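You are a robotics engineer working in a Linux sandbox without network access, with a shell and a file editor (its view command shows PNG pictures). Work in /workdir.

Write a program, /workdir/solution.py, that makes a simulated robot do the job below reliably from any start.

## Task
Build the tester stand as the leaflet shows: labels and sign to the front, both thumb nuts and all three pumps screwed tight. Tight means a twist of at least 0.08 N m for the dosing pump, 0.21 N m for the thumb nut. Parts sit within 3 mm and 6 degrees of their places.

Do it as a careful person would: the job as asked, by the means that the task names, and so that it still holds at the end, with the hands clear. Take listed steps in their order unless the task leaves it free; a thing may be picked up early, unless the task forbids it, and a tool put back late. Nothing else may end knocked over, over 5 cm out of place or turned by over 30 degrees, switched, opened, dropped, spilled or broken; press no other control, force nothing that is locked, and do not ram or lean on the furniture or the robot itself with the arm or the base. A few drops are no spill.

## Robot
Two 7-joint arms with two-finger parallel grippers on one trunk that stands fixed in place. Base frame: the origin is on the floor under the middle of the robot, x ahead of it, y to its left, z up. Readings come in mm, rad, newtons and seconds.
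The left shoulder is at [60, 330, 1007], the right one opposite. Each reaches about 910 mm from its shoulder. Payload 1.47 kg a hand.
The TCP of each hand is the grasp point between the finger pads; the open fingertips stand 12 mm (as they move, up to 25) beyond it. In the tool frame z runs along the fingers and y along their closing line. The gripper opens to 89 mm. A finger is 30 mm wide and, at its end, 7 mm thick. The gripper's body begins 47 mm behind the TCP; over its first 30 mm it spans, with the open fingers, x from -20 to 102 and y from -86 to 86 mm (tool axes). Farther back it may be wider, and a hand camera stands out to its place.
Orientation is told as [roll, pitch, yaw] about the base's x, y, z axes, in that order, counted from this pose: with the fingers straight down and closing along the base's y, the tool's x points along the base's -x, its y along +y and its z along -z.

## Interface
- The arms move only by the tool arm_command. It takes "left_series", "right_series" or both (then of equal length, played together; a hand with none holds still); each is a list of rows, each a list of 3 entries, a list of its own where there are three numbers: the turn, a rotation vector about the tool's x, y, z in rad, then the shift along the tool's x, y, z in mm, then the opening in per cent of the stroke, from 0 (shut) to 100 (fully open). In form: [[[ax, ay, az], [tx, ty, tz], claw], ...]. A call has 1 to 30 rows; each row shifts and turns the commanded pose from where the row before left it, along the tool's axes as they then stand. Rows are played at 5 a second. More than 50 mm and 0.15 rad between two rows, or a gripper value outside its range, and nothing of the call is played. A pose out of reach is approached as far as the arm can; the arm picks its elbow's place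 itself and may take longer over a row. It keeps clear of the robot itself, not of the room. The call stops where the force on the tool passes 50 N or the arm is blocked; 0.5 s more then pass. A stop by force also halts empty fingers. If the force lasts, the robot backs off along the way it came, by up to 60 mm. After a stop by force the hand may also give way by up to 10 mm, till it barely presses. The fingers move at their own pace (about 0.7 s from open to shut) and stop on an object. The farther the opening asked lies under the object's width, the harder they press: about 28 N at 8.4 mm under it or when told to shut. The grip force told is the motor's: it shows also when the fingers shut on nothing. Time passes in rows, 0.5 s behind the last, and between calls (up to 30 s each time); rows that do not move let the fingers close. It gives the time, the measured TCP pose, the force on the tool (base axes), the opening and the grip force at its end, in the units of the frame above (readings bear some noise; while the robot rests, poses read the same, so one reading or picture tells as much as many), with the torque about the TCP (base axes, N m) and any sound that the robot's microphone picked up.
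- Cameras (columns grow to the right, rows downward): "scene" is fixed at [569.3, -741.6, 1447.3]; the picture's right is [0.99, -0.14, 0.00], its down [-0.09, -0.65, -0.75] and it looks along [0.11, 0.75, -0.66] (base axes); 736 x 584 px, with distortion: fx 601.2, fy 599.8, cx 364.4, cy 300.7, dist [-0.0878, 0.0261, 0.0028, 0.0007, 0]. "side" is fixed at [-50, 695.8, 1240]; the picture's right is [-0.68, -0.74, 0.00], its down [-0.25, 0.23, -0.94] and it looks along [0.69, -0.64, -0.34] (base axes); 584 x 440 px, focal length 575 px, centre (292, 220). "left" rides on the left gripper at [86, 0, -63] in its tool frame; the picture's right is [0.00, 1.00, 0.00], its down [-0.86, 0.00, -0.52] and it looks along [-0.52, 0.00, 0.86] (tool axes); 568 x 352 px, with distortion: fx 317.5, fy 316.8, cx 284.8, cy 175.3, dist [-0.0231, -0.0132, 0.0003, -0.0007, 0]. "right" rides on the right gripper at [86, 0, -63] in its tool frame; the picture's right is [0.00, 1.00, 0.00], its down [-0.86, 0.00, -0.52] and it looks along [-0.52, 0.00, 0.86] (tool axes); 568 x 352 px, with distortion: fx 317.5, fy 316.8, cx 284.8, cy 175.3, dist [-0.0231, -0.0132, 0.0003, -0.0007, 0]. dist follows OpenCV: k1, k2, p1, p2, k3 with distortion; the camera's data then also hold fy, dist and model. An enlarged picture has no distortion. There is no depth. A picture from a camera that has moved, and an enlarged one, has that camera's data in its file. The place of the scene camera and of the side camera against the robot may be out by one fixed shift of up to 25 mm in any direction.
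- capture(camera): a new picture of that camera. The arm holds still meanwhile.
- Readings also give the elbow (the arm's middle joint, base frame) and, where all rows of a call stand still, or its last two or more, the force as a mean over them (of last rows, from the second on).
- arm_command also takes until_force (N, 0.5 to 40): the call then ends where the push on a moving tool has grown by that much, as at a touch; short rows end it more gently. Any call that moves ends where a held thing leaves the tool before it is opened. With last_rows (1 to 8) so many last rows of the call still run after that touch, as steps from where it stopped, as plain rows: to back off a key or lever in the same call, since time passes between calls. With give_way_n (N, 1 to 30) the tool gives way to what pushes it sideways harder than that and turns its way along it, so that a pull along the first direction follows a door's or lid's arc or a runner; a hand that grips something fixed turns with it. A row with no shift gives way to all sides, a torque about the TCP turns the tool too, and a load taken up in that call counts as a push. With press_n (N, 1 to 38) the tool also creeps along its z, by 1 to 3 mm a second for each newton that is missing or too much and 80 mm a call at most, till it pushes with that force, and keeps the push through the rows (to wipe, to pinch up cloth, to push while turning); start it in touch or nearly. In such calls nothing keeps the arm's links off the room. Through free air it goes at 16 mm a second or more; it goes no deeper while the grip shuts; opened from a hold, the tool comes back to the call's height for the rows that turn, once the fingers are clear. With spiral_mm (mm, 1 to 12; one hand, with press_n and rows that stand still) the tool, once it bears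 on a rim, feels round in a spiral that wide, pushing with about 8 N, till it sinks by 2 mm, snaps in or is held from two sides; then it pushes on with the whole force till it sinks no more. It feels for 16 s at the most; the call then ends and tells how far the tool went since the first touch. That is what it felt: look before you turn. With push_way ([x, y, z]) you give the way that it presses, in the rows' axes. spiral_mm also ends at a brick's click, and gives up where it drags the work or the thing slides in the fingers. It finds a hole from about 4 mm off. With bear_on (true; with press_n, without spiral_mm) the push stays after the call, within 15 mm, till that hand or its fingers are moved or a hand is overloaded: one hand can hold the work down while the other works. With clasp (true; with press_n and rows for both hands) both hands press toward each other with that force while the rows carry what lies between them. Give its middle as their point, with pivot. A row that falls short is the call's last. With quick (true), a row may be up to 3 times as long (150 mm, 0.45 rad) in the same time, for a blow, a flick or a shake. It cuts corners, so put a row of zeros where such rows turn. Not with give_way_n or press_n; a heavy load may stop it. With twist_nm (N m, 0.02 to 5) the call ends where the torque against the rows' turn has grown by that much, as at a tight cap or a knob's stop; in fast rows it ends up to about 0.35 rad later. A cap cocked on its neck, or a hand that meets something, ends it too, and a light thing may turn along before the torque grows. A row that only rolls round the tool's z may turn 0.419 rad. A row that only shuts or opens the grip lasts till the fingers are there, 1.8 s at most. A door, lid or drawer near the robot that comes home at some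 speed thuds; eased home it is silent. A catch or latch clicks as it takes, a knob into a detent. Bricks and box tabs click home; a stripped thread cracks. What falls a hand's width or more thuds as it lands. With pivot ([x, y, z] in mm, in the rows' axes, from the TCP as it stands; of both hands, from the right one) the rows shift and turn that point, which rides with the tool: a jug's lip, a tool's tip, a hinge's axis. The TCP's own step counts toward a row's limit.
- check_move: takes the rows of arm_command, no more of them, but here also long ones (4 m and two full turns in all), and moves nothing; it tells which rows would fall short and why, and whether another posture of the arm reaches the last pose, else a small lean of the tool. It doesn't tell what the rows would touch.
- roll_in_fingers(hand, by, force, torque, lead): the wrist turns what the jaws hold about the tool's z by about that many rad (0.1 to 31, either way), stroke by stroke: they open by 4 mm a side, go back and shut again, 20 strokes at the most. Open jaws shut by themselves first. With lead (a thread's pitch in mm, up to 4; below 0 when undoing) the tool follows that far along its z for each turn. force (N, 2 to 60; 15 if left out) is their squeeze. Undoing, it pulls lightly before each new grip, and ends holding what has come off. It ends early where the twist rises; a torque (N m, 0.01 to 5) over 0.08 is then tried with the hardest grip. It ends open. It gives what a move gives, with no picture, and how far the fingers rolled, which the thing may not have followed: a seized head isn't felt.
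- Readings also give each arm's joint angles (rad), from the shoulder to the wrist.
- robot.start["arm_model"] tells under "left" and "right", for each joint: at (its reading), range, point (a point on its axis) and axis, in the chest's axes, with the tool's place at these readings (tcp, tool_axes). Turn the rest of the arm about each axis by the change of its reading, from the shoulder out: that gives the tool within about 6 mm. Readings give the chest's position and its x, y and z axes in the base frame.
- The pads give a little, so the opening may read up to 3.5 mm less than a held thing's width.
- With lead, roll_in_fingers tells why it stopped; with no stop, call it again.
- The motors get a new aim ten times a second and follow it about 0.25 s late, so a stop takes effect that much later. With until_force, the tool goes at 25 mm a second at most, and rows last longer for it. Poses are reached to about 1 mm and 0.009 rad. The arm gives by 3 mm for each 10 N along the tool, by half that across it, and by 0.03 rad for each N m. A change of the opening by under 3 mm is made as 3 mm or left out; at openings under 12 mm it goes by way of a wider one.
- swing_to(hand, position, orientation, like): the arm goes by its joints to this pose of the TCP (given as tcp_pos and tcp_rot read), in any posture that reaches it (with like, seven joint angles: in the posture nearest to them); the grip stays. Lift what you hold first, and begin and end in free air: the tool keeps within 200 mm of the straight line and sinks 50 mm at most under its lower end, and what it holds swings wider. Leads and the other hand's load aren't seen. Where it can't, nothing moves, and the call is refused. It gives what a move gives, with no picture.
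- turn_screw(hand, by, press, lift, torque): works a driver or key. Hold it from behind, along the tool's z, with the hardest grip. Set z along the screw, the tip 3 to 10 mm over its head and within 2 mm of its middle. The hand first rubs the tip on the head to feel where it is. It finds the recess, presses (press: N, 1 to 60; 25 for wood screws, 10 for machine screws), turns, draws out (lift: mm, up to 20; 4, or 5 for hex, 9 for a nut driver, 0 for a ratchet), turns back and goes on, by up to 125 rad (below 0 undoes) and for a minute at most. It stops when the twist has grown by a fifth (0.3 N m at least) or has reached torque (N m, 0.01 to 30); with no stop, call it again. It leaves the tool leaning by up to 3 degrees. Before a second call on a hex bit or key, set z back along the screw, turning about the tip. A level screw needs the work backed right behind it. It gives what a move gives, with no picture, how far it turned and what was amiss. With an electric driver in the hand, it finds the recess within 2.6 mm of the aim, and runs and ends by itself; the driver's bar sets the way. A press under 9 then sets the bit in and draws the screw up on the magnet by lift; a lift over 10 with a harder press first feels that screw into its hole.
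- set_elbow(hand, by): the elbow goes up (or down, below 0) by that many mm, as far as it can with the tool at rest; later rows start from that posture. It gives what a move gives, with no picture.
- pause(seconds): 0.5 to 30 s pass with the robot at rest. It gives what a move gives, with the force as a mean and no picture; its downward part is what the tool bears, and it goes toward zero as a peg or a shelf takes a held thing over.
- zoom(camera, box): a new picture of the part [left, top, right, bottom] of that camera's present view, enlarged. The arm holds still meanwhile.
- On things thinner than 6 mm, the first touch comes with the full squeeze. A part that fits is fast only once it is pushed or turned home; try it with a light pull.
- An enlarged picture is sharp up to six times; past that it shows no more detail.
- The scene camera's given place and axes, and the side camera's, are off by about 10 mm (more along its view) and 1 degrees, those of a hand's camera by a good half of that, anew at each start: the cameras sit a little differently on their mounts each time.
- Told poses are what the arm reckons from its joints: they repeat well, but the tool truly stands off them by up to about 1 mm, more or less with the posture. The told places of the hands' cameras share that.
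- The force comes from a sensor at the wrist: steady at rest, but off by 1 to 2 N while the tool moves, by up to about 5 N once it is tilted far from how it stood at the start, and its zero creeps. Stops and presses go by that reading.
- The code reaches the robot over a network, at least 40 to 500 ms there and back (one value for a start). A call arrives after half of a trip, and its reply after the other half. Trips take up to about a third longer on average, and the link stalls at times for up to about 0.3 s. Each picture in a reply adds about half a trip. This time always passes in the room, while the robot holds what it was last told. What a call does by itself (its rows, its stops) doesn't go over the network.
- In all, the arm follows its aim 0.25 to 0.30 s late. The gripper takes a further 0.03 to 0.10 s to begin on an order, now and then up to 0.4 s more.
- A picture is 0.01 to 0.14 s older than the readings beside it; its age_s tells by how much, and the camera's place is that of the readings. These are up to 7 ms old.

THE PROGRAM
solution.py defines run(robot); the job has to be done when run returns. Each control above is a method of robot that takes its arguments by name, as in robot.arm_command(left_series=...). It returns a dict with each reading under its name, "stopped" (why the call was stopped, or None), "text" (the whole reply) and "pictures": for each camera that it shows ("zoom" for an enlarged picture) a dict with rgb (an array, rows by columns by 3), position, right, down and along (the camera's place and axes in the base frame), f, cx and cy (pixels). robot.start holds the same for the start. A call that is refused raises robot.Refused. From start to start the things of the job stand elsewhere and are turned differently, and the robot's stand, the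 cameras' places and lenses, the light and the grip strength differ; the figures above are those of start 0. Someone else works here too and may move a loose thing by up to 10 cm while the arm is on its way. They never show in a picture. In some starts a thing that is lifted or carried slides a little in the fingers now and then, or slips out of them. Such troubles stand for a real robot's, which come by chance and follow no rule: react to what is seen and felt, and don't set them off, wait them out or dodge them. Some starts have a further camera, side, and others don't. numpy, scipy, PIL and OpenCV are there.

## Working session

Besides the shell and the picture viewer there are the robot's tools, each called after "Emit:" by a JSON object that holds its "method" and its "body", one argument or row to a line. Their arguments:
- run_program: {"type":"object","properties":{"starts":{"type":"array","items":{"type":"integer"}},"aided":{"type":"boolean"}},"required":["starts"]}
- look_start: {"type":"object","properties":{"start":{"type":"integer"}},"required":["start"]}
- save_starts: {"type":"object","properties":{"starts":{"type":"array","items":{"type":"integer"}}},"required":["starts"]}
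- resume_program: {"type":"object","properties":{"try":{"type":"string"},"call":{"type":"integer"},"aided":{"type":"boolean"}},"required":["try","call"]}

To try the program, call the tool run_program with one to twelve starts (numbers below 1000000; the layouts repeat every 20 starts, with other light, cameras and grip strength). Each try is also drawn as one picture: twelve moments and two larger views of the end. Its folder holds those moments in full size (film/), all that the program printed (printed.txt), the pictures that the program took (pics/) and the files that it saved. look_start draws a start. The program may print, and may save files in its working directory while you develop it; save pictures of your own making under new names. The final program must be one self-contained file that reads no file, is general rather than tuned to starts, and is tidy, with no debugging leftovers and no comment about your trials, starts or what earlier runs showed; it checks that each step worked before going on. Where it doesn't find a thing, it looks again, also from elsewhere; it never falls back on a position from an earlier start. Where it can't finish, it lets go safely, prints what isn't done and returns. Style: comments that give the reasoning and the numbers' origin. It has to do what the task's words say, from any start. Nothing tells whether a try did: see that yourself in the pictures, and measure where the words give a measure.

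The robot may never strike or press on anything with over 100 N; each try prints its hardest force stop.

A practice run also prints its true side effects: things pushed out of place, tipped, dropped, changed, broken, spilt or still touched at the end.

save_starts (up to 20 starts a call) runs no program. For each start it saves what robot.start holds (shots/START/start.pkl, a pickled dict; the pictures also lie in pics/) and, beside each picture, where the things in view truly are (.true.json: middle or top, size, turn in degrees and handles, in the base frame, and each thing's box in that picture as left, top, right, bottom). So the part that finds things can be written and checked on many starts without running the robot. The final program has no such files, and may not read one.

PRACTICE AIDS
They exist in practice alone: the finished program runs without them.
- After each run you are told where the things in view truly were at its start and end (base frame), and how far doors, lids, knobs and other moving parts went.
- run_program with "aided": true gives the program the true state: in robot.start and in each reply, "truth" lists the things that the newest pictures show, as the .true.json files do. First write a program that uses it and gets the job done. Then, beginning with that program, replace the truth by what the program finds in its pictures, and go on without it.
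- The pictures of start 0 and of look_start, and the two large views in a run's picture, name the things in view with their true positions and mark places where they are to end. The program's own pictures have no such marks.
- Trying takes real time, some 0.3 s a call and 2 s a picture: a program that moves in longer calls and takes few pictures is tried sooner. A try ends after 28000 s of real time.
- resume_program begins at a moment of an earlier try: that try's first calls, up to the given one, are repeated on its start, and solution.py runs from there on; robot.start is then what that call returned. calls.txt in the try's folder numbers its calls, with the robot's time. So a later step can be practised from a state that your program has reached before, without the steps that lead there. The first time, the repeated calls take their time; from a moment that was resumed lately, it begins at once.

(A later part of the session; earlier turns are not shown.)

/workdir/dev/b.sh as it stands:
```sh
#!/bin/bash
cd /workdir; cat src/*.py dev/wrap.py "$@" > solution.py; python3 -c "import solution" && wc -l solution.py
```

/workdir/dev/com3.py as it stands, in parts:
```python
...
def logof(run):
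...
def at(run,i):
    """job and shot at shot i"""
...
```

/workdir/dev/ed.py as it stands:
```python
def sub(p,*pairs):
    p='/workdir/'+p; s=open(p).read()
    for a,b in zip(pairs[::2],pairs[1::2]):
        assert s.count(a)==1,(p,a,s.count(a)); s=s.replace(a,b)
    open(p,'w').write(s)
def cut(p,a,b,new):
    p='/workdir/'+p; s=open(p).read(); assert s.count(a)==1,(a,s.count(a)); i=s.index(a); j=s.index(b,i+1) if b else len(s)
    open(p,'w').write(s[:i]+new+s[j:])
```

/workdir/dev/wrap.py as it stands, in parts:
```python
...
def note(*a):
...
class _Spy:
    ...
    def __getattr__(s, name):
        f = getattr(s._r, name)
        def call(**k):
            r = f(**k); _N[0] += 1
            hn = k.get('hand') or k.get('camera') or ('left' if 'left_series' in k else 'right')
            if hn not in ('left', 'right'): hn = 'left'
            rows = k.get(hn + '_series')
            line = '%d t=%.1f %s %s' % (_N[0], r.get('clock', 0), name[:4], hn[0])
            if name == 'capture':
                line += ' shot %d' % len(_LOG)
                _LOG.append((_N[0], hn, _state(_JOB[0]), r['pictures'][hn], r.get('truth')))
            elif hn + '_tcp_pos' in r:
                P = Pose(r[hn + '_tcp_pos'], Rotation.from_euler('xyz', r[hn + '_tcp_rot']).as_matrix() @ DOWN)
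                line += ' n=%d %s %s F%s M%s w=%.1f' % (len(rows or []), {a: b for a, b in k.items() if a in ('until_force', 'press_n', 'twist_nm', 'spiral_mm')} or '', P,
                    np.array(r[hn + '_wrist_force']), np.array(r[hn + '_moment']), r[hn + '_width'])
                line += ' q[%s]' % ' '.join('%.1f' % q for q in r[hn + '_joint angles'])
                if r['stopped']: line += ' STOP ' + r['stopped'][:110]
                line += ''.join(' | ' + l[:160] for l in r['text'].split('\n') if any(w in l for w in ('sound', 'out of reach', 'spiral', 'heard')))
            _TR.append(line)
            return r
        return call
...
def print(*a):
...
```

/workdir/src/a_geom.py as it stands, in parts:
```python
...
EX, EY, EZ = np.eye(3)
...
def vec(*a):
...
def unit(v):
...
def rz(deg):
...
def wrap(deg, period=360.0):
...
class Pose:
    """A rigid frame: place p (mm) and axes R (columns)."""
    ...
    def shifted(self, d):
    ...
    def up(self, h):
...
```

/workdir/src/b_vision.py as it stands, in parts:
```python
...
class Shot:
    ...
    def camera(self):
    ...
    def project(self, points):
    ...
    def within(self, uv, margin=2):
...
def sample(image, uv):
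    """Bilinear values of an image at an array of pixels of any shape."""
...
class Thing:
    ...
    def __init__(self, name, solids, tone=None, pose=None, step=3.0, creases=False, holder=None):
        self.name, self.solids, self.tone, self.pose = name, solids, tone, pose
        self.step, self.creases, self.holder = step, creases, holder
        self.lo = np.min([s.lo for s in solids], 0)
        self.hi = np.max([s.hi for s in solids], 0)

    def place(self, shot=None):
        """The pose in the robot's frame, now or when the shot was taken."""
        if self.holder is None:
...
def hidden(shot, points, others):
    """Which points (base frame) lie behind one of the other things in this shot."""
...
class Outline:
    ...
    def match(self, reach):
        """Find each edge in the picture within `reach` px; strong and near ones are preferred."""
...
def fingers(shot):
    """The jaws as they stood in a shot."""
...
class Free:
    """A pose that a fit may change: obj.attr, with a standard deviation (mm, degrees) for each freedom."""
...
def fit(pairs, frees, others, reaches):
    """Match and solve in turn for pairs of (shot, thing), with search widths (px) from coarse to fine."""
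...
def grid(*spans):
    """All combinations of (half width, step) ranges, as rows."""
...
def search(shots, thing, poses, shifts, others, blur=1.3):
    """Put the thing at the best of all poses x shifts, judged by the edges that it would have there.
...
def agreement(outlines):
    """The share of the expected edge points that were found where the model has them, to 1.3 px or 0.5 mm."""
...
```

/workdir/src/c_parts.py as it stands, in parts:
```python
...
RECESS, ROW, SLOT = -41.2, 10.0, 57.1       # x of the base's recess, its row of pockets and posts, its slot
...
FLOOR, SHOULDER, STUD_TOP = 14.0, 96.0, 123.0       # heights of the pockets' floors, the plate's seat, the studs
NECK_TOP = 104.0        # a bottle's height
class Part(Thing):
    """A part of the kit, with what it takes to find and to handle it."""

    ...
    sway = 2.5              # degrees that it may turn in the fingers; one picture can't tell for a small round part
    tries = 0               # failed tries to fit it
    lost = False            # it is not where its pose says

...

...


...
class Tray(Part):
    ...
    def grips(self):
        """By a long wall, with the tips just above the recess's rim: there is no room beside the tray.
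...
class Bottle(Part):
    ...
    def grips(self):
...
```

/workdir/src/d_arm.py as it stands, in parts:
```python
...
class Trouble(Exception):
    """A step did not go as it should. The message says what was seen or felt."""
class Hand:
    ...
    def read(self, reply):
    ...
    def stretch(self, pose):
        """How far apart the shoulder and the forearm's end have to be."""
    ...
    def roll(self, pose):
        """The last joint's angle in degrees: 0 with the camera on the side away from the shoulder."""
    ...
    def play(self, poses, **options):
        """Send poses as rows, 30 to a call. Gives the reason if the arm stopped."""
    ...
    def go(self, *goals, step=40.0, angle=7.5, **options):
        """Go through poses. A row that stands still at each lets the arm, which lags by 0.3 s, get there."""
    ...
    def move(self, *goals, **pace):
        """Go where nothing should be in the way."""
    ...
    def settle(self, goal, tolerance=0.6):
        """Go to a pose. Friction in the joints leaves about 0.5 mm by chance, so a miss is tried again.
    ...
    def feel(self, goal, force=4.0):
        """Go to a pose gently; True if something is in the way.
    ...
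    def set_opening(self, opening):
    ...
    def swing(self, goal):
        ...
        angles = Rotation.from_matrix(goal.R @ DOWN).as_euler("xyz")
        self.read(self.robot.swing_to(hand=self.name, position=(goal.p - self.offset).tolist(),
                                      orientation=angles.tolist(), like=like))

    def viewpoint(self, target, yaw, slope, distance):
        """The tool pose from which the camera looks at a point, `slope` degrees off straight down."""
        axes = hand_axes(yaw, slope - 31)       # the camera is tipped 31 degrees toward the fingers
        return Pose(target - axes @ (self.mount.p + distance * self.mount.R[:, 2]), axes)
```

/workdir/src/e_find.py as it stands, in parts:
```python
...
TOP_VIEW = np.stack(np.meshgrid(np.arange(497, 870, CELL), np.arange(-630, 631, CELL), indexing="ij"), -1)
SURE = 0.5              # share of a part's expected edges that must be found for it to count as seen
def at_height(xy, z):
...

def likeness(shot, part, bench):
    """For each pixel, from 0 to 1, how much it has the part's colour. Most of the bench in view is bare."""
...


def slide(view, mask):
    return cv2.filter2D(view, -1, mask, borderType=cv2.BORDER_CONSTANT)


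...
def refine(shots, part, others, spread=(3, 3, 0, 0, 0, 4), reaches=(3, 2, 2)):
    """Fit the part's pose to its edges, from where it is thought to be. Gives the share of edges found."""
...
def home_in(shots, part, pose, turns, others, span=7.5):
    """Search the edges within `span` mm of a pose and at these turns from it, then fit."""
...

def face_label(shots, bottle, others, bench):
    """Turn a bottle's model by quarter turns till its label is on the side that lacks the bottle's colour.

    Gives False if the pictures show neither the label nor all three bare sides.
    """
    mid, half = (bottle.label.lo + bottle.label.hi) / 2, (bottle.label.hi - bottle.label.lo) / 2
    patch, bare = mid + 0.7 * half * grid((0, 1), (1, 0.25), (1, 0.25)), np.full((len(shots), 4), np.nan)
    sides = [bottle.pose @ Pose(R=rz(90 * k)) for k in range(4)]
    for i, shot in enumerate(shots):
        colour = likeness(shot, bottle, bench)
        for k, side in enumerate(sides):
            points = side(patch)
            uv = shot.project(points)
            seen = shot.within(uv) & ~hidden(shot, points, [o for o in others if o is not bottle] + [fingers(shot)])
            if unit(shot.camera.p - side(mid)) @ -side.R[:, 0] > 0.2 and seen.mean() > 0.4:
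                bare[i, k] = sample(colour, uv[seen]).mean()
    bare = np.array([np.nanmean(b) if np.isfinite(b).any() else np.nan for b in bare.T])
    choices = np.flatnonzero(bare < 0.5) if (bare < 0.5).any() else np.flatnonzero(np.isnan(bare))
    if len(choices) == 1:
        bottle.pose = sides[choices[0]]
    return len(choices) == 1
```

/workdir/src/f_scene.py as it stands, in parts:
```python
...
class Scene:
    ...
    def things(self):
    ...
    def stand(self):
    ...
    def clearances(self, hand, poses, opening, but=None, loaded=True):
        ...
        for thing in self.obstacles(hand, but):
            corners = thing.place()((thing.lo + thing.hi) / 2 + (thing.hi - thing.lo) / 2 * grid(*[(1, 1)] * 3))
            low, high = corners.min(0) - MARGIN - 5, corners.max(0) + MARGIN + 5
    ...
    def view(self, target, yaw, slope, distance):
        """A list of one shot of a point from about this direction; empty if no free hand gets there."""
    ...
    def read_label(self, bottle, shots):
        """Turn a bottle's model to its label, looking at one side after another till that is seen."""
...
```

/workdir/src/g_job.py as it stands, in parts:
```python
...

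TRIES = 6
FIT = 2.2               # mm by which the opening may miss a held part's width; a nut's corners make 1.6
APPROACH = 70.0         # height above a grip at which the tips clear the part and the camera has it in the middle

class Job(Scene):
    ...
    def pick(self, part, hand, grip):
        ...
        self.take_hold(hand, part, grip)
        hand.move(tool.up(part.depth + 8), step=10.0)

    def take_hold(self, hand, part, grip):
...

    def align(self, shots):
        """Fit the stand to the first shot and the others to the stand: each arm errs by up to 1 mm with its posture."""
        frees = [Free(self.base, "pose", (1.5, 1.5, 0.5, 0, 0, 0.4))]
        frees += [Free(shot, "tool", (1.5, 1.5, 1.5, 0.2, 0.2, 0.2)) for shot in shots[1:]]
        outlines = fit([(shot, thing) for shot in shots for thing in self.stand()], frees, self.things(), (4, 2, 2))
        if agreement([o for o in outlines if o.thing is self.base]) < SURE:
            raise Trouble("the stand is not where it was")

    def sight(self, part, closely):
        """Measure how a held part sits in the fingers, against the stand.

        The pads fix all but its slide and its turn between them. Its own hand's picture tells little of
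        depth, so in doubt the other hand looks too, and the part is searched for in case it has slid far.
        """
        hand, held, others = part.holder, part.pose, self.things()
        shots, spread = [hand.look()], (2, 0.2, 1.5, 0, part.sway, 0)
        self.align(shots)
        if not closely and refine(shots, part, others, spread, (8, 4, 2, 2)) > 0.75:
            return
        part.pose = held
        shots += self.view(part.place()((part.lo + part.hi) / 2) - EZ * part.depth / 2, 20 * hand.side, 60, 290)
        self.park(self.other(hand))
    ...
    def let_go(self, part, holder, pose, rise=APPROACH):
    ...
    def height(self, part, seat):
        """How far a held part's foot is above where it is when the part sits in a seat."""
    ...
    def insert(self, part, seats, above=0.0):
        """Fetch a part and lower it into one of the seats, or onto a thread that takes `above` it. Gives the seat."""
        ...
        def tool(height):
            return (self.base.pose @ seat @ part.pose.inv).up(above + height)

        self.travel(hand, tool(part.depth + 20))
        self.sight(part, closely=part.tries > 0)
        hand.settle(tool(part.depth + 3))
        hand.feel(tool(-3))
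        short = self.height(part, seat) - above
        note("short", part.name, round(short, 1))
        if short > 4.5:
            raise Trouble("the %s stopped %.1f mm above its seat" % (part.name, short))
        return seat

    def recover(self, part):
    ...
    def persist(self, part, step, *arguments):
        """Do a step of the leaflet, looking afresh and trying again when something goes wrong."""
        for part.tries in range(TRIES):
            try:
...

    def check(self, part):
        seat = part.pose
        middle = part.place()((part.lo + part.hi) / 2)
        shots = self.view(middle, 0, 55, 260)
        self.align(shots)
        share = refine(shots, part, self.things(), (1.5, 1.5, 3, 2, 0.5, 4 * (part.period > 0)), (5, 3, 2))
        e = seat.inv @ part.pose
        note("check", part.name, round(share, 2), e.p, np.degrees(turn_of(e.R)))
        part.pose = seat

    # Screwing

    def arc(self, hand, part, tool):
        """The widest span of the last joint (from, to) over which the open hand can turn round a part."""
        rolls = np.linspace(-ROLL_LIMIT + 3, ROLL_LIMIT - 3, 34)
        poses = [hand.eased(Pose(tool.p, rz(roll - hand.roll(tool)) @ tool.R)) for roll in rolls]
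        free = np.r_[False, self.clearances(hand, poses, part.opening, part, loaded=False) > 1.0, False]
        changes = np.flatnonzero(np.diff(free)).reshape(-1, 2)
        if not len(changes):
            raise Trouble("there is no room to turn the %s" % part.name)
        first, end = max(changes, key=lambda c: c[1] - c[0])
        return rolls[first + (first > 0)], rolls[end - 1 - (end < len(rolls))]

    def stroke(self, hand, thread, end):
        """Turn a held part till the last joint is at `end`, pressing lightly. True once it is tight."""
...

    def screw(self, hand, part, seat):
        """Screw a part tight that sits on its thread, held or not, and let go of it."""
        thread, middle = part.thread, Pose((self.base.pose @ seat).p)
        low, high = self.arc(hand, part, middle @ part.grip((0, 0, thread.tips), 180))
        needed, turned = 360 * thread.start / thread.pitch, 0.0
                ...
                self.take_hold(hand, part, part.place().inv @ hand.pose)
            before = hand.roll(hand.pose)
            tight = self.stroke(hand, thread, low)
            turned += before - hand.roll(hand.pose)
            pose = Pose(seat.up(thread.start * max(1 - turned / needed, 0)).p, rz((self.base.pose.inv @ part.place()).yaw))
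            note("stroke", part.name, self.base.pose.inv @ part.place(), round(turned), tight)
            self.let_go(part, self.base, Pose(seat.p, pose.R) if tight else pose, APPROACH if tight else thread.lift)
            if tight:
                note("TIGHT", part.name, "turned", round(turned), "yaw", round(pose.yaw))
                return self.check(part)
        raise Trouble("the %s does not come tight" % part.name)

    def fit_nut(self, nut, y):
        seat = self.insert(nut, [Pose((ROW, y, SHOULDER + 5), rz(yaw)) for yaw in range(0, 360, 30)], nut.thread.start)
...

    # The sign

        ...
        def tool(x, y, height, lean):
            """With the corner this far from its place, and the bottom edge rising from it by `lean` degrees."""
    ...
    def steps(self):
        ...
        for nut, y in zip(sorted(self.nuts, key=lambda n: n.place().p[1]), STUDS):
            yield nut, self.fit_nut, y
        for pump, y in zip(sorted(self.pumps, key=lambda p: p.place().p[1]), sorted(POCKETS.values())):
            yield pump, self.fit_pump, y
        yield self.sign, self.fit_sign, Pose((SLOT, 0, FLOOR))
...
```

```bash
cd /workdir && cp -r src /tmp/src_032 && python3 - <<'E'
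exec(open('dev/ed.py').read())
# labels
cut('src/e_find.py','def likeness(','def slide(','''def above_bench(shot, part, bench):
    """For each pixel, how far it lies above the bench in the part's tone. Most of the bench in view is bare."""
    tone = part.tone(cv2.GaussianBlur(shot.rgb, (0, 0), 1.0)).astype(np.float32)
    uv = shot.project(at_height(TOP_VIEW[4::4, ::4], bench))
    return tone - np.median(sample(tone, uv[shot.within(uv)]))


def likeness(shot, part, bench):
    """For each pixel, from 0 to 1, how much it has the part's colour."""
    above = above_bench(shot, part, bench)
    return np.clip(np.minimum(above - part.contrast[0], part.contrast[1] - above) / 0.15 + 0.5, 0, 1)


''')
cut('src/e_find.py','def face_label(',None,'''def face_label(shots, bottle, others, bench):
    """Turn a bottle's model by quarter turns till its label is on the side that lacks the bottle's colour.

    In the bottle's tone a label lies below the bench and a bare side 0.3 or more above it, but both
    grow pale when seen at a slant. Gives False if the pictures show neither the label nor three bare sides.
    """
    mid, half = (bottle.label.lo + bottle.label.hi) / 2, (bottle.label.hi - bottle.label.lo) / 2
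    patch, sides = mid + 0.7 * half * grid((0, 1), (1, 0.25), (1, 0.25)), [bottle.pose @ Pose(R=rz(90 * k)) for k in range(4)]
    tones, squarest = np.full(4, np.nan), np.full(4, 0.25)
    for shot in shots:
        above, around = above_bench(shot, bottle, bench), [o for o in others if o is not bottle] + [fingers(shot)]
        for k, side in enumerate(sides):
            facing, uv = unit(shot.camera.p - side(mid)) @ -side.R[:, 0], shot.project(side(patch))
            seen = shot.within(uv) & ~hidden(shot, side(patch), around)
            if facing > squarest[k] and seen.mean() > 0.4:
                tones[k], squarest[k] = np.median(sample(above, uv[seen])), facing
    choices = np.flatnonzero(tones < 0.05 if (tones < 0.05).any() else ~(tones > 0.25))
    if len(choices) == 1:
        bottle.pose = sides[choices[0]]
    return len(choices) == 1
''')
sub('src/b_vision.py','''        self.hi = np.max([s.hi for s in solids], 0)
''','''        self.hi = np.max([s.hi for s in solids], 0)
        self.middle = (self.lo + self.hi) / 2
        self.corners = self.middle + (self.hi - self.lo) / 2 * grid(*[(1, 1)] * 3)
''')
sub('src/f_scene.py','''thing.place()((thing.lo + thing.hi) / 2 + (thing.hi - thing.lo) / 2 * grid(*[(1, 1)] * 3))''','thing.place()(thing.corners)')
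sub('src/d_arm.py','''        self.read(self.robot.swing_to(hand=self.name, position=(goal.p - self.offset).tolist(),
                                      orientation=angles.tolist(), like=like))
''','''        try:
            self.read(self.robot.swing_to(hand=self.name, position=(goal.p - self.offset).tolist(),
                                          orientation=angles.tolist(), like=like))
        except self.robot.Refused as refusal:
            raise Trouble("the %s arm can't swing there: %s" % (self.name, refusal))
''')
sub('dev/wrap.py','''        f = getattr(s._r, name)
''','''        f = getattr(s._r, name)
        if name == 'Refused': return f
''')
cut('src/g_job.py','    def align(','    def sight(','''    def align(self, shots):
        """Fit the stand to the first shot and the others to the stand: each arm errs by up to 1 mm with its posture."""
        def fitted():
            frees = [Free(self.base, "pose", (1.5, 1.5, 0.5, 0, 0, 0.4))]
            frees += [Free(shot, "tool", (1.5, 1.5, 1.5, 0.2, 0.2, 0.2)) for shot in shots[1:]]
            return agreement(fit([(shot, thing) for shot in shots for thing in self.stand()], frees, self.things(), (4, 2, 2)))

        if fitted() > SURE:
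            return
        # It is loose on the bench and may have been pushed, by up to 10 cm.
        near, kept = fitted(), self.base.pose
        turned = [Pose(kept.p, rz(yaw) @ kept.R) for yaw in np.linspace(-30, 30, 21)]
        search(shots, self.base, turned, grid((105, 3), (105, 3), (0, 1)), self.things(), blur=2.5)
        home_in(shots, self.base, self.base.pose, np.linspace(-2, 2, 5), self.things(), span=4.5)
        if fitted() < max(near + 0.1, SURE):
            self.base.pose = kept
            if near < 0.8 * SURE:
                raise Trouble("the stand can't be made out")

''')
sub('src/g_job.py','''part.place()((part.lo + part.hi) / 2) - EZ * part.depth / 2''','''part.place()(part.middle) - EZ * part.depth / 2''',
'''        short = self.height(part, seat) - above
        note("short", part.name, round(short, 1))
        if short > 4.5:
''','''        if isinstance(part, Bottle) and self.height(part, seat) > SHORT:
            hand.go(tool(-3), step=3.0, until_force=9, give_way_n=2)        # slides it down the pocket's chamfer
        short = self.height(part, seat) - above
        note("short", part.name, round(short, 1))
        if short > SHORT:
''',
'''APPROACH = 70.0 ''','''SHORT = 3.0             # mm by which a part may miss its seat: the task's limit
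APPROACH = 70.0 ''')
cut('src/g_job.py','    def check(','    # Screwing','''    def check(self, part):
        """Look at a part that has been let go, in doubt from more sides. It has to be where it was put."""
        seat, shots = part.pose, []
        for yaw in (0, 40, -40):
            shots += self.view(part.place()(part.middle), yaw, 55, 260)
            self.align(shots)
            part.lost = refine(shots, part, self.things(), (1.5, 1.5, 3, 2, 2, 4 * (part.period > 0)), (5, 3, 2)) < SURE
            seen, part.pose = part.place(), seat
            off = np.linalg.norm((seen(part.middle) - part.place()(part.middle))[:2])
            rise = (seen(part.corners) - part.place()(part.corners))[:, 2].max()
            note("check", part.name, part.lost, round(off, 1), round(rise, 1), part.place().inv @ seen)
            if not part.lost and max(off, rise) < SHORT:
                break
        else:
            part.holder, part.pose = None, seen
            raise Trouble("the %s is not in its seat" % part.name)
        if isinstance(part, Bottle):
            part.holder, part.pose = None, part.place()
            self.read_label(part, shots)
            if abs(wrap(part.pose.yaw - self.base.pose.yaw)) > 45:
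                raise Trouble("the label of the %s is not to the front" % part.name)
            part.holder, part.pose = self.base, seat

''')
sub('src/g_job.py','''        if short > 4.5:
            raise Trouble("the sign stopped %.1f mm above its seat" % short)
        self.let_go(sign, self.base, seat)
''','''        if short > SHORT:
            raise Trouble("the sign stopped %.1f mm above its seat" % short)
        # At the end of its reach the hand tips by 1.5 degrees, and from there the sign would sag to the front
        # in the slot's play. So it is pinched upright nearer to the shoulder.
        upright = (self.base.pose @ seat @ sign.pose.inv).shifted(vec(0, 100 * hand.side, 5))
        self.let_go(sign, self.base, seat, rise=0)
        hand.set_opening(30)
        hand.settle(upright)
        hand.set_opening(sign.width - 12)
        hand.set_opening(30)
        hand.move(upright.up(APPROACH), step=20.0)
''')
E
dev/b.sh; cat > dev/c1.py <<'E'
exec(open('dev/com3.py').read())
np.set_printoptions(precision=2,suppress=True,linewidth=200)
import re
for run in ['032_start44','032_start45','032_start46']:
    L,CK=logof(run); tr=open(f'runs/{run}/trace.txt').read().split('\n'); last=None
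    for l in tr:
        m=re.search(r'shot (\d+)',l)
        if m: last=int(m.group(1))
        if l.startswith('   # check'):
            j,s=at(run,last); name=re.match(r'   # check ([a-z ]+) ',l).group(1)
            part=min((p for p in j.stand() if p.name==name),key=lambda p:np.linalg.norm(s.project(p.place()(p.middle))-s.centre))
            j.view=lambda *a:[s] if a[1]==0 else []
            try: j.check(part)
            except Trouble as t: print('   T',t)
E
python3 dev/c1.py | cut -c1-100
```

```text
1712 solution.py
check drip tray False 1.7 0.9 (1.5, 0.7, 0.3; yaw 0.5, tilt 0.6)
check orange bottle False 0.3 1.6 (1.0, 0.1, 1.0; yaw 0.4, tilt 1.4)
check green bottle False 0.7 0.1 (0.2, 0.2, -0.1; yaw -0.2, tilt 0.5)
check yellow bottle False 0.4 1.1 (1.7, -0.4, 0.5; yaw -0.3, tilt 1.6)
check locking plate False 0.7 0.8 (0.5, -0.4, 0.7; yaw -0.2, tilt 0.1)
check thumb nut False 0.3 0.1 (0.2, 0.3, 0.0; yaw -0.0, tilt 0.1)
check thumb nut False 0.4 1.4 (0.5, -0.1, 1.0; yaw 0.0, tilt 1.2)
check dosing pump False 0.2 -0.4 (0.1, -0.1, -0.6; yaw 0.0, tilt 0.4)
check dosing pump False 0.1 -0.6 (0.0, 0.0, -0.7; yaw 0.0, tilt 0.2)
check dosing pump False 0.3 -0.5 (0.0, -0.3, -0.6; yaw 0.0, tilt 0.1)
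check dosing pump False 0.3 -0.2 (-0.5, -0.1, -0.4; yaw 0.0, tilt 0.5)
check dosing pump False 0.2 -0.5 (0.2, 0.2, -0.5; yaw 0.0, tilt 0.0)
check dosing pump False 0.2 -0.6 (0.1, -0.2, -0.8; yaw 0.0, tilt 0.7)
check sign False 5.7 1.7 (-0.3, 2.6, 1.0; yaw -4.8, tilt 3.0)
check sign False 5.9 1.9 (-0.3, 2.9, 1.1; yaw -5.1, tilt 3.1)
check sign False 5.9 2.0 (-0.3, 3.0, 1.2; yaw -5.1, tilt 3.1)
   T the sign is not in its seat
check drip tray False 1.0 0.9 (0.5, -0.8, 0.2; yaw -0.8, tilt 0.4)
check orange bottle False 0.8 1.0 (-0.2, 0.1, 0.7; yaw -0.3, tilt 0.7)
   T the label of the orange bottle can't be seen
check green bottle False 1.5 -0.5 (0.6, -0.7, -0.9; yaw -0.2, tilt 0.9)
check yellow bottle False 2.9 0.8 (0.2, 0.2, -0.3; yaw 1.0, tilt 2.9)
check locking plate False 0.8 0.5 (0.7, -0.5, 0.3; yaw -0.1, tilt 0.1)
check thumb nut False 0.6 0.1 (-0.0, 0.6, 0.0; yaw -0.0, tilt 0.2)
check thumb nut False 0.6 -0.0 (0.4, 0.3, -0.1; yaw 0.0, tilt 0.3)
check dosing pump False 1.1 -0.7 (0.6, 0.9, -0.8; yaw -0.0, tilt 0.3)
check dosing pump False 0.5 -0.7 (0.2, 0.4, -0.8; yaw 0.0, tilt 0.1)
check dosing pump False 0.5 -0.4 (0.5, 0.5, -0.7; yaw 0.0, tilt 0.4)
check dosing pump False 0.1 -0.6 (0.1, 0.1, -0.7; yaw 0.0, tilt 0.2)
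check dosing pump False 0.5 -0.3 (0.5, 0.1, -0.5; yaw 0.0, tilt 0.4)
check dosing pump False 0.2 -0.6 (0.3, -0.2, -0.9; yaw 0.0, tilt 0.5)
check sign False 4.5 -1.3 (-0.2, -0.1, -1.5; yaw 0.1, tilt 2.6)
check sign False 4.4 -1.2 (-0.1, -0.1, -1.4; yaw 0.0, tilt 2.6)
check sign False 4.4 -1.2 (-0.1, -0.2, -1.4; yaw 0.0, tilt 2.6)
   T the sign is not in its seat
check drip tray False 1.2 0.7 (-0.4, 1.1, 0.3; yaw 1.1, tilt 0.4)
check orange bottle False 2.3 1.2 (-1.2, -0.1, -0.2; yaw 0.2, tilt 3.9)
check green bottle False 1.1 0.0 (0.6, -0.5, -0.2; yaw -0.1, tilt 0.4)
check yellow bottle False 1.1 1.9 (-2.2, 0.5, 0.4; yaw 1.0, tilt 3.7)
check locking plate False 1.3 0.9 (1.1, 0.7, 0.3; yaw 0.5, tilt 0.3)
check thumb nut False 0.4 0.0 (0.1, 0.4, 0.0; yaw -0.0, tilt 0.0)
check thumb nut False 0.6 0.3 (0.5, -0.0, 0.2; yaw 0.0, tilt 0.4)
check dosing pump False 0.4 -0.4 (0.3, 0.2, -0.5; yaw 0.0, tilt 0.3)
check dosing pump False 0.2 -0.7 (-0.0, 0.1, -0.8; yaw 2.8, tilt 0.3)
check dosing pump False 0.8 4.8 (1.0, 1.6, 3.4; yaw 0.0, tilt 3.7)
check dosing pump False 0.9 4.8 (1.0, 1.6, 3.4; yaw 0.0, tilt 3.8)
check dosing pump False 0.9 4.8 (1.0, 1.6, 3.4; yaw 0.0, tilt 3.8)
   T the dosing pump is not in its seat
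check dosing pump False 0.5 -0.4 (-0.4, -0.3, -0.5; yaw -5.9, tilt 0.2)
check dosing pump False 0.3 -0.2 (0.1, 0.2, -0.3; yaw -0.0, tilt 0.3)
check dosing pump False 0.3 -0.6 (0.0, -0.4, -0.6; yaw 0.0, tilt 0.1)
check sign False 4.6 -1.0 (-0.3, 0.1, -1.2; yaw 0.2, tilt 2.6)
check sign False 4.6 -1.0 (-0.3, 0.1, -1.2; yaw 0.2, tilt 2.6)
check sign False 4.6 -1.0 (-0.3, 0.1, -1.2; yaw 0.2, tilt 2.6)
   T the sign is not in its seat
```

```bash
cd /workdir && python3 - <<'E'
exec(open('dev/ed.py').read())
sub('src/g_job.py','(1.5, 1.5, 3, 2, 2, 4 * (part.period > 0))','(1.5, 1.5, 3, 2, part.play, 4 * (part.period > 0))',
'TRIES = 6\n','''TRIES = 10
# After a miss the part is measured more closely. If that misses too, the aim is varied by the cameras' error.
AIMS = ((0, 0), (0, 0), (1.2, 0), (-1.2, 0), (0, 1.2), (0, -1.2))
''',
'''        hand.move(tool.up(part.depth + 8), step=10.0)
''','''        if hand.feel(tool.up(part.depth + 8), 12.0):        # the stand would move at 15 N
            self.let_go(part, None, part.place())
            raise Trouble("the %s does not come free" % part.name)
''',
'''            return (self.base.pose @ seat @ part.pose.inv).up(above + height)
''','''            return (self.base.pose @ seat @ part.pose.inv).shifted(vec(*AIMS[part.misses % len(AIMS)], above + height))
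''',
'closely=part.tries > 0','closely=part.misses > 0',
'''        if short > SHORT:
            raise Trouble("the %s stopped''','''        if short > SHORT:
            part.misses += 1
            raise Trouble("the %s stopped''',
'for part.tries in range(TRIES):','for _ in range(TRIES):',
'''    def screw(self, hand, part, seat):
        """Screw a part tight that sits on its thread, held or not, and let go of it."""
        thread, middle = part.thread, Pose((self.base.pose @ seat).p)
''','''    def screw(self, part, seat):
        """Screw a part tight that sits on its thread, held or not, and let go of it."""
        thread, middle = part.thread, Pose((self.base.pose @ seat).p)
        hand = min(self.hands, key=lambda h: (h.load is not part, h.stretch(middle @ part.grips()[0]) + 3 * (h in self.parked)))
''',
'''            before = hand.roll(hand.pose)
            tight = self.stroke(hand, thread, low)
            turned += before - hand.roll(hand.pose)
            pose = Pose(seat.up(thread.start * max(1 - turned / needed, 0)).p, rz((self.base.pose.inv @ part.place()).yaw))
            note("stroke", part.name, self.base.pose.inv @ part.place(), round(turned), tight)
            self.let_go(part, self.base, Pose(seat.p, pose.R) if tight else pose, APPROACH if tight else thread.lift)
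            if tight:
                note("TIGHT", part.name, "turned", round(turned), "yaw", round(pose.yaw))
''','''            before, tight = hand.roll(hand.pose), False
            try:
                tight = self.stroke(hand, thread, low)
            finally:        # whatever happens, the hand must not rise with it: it would lift the stand
                turned += before - hand.roll(hand.pose)
                rest = 0.0 if tight else thread.start * max(1 - turned / needed, 0)
                pose = Pose(seat.up(rest).p, rz(part.place().yaw - self.base.pose.yaw))
                note("stroke", part.name, self.base.pose.inv @ part.place(), round(turned), tight)
                self.let_go(part, self.base, pose, APPROACH if tight else thread.lift)
            if tight:
                note("TIGHT", part.name, "turned", round(turned), "yaw", round(pose.yaw))
''')
cut('src/g_job.py','    def fit_nut(','    # The sign','''    def screw_on(self, part, seats):
        start = part.thread.start
        if part.holder is self.base:        # an earlier try got it onto its thread
            self.check(part)
        else:
            seat, hand = self.insert(part, seats, start), part.holder
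            if part.pose.tilt > 1.5:        # it has to be taken straight to be turned
                hand.play([hand.pose] * 3, press_n=4, push_way=(hand.pose.R.T @ -EZ).tolist())
                self.let_go(part, self.base, seat.up(start))
                self.check(part)
        self.screw(part, seats[0])

''')
sub('src/g_job.py','seat, hand = self.insert(part, seats, start), part.holder','seat, hand = self.insert(part, seats, start), part.holder',
'yield nut, self.fit_nut, y','yield nut, self.screw_on, [Pose((ROW, y, SHOULDER + 5), rz(yaw)) for yaw in range(0, 360, 30)]',
'yield pump, self.fit_pump, y','yield pump, self.screw_on, [Pose((ROW, y, FLOOR + NECK_TOP - 11))]')
sub('src/c_parts.py','    tries = 0               # failed tries to fit it\n','    misses = 0              # how often it has missed its seat\n')
E
dev/b.sh
```

```text
1721 solution.py
```

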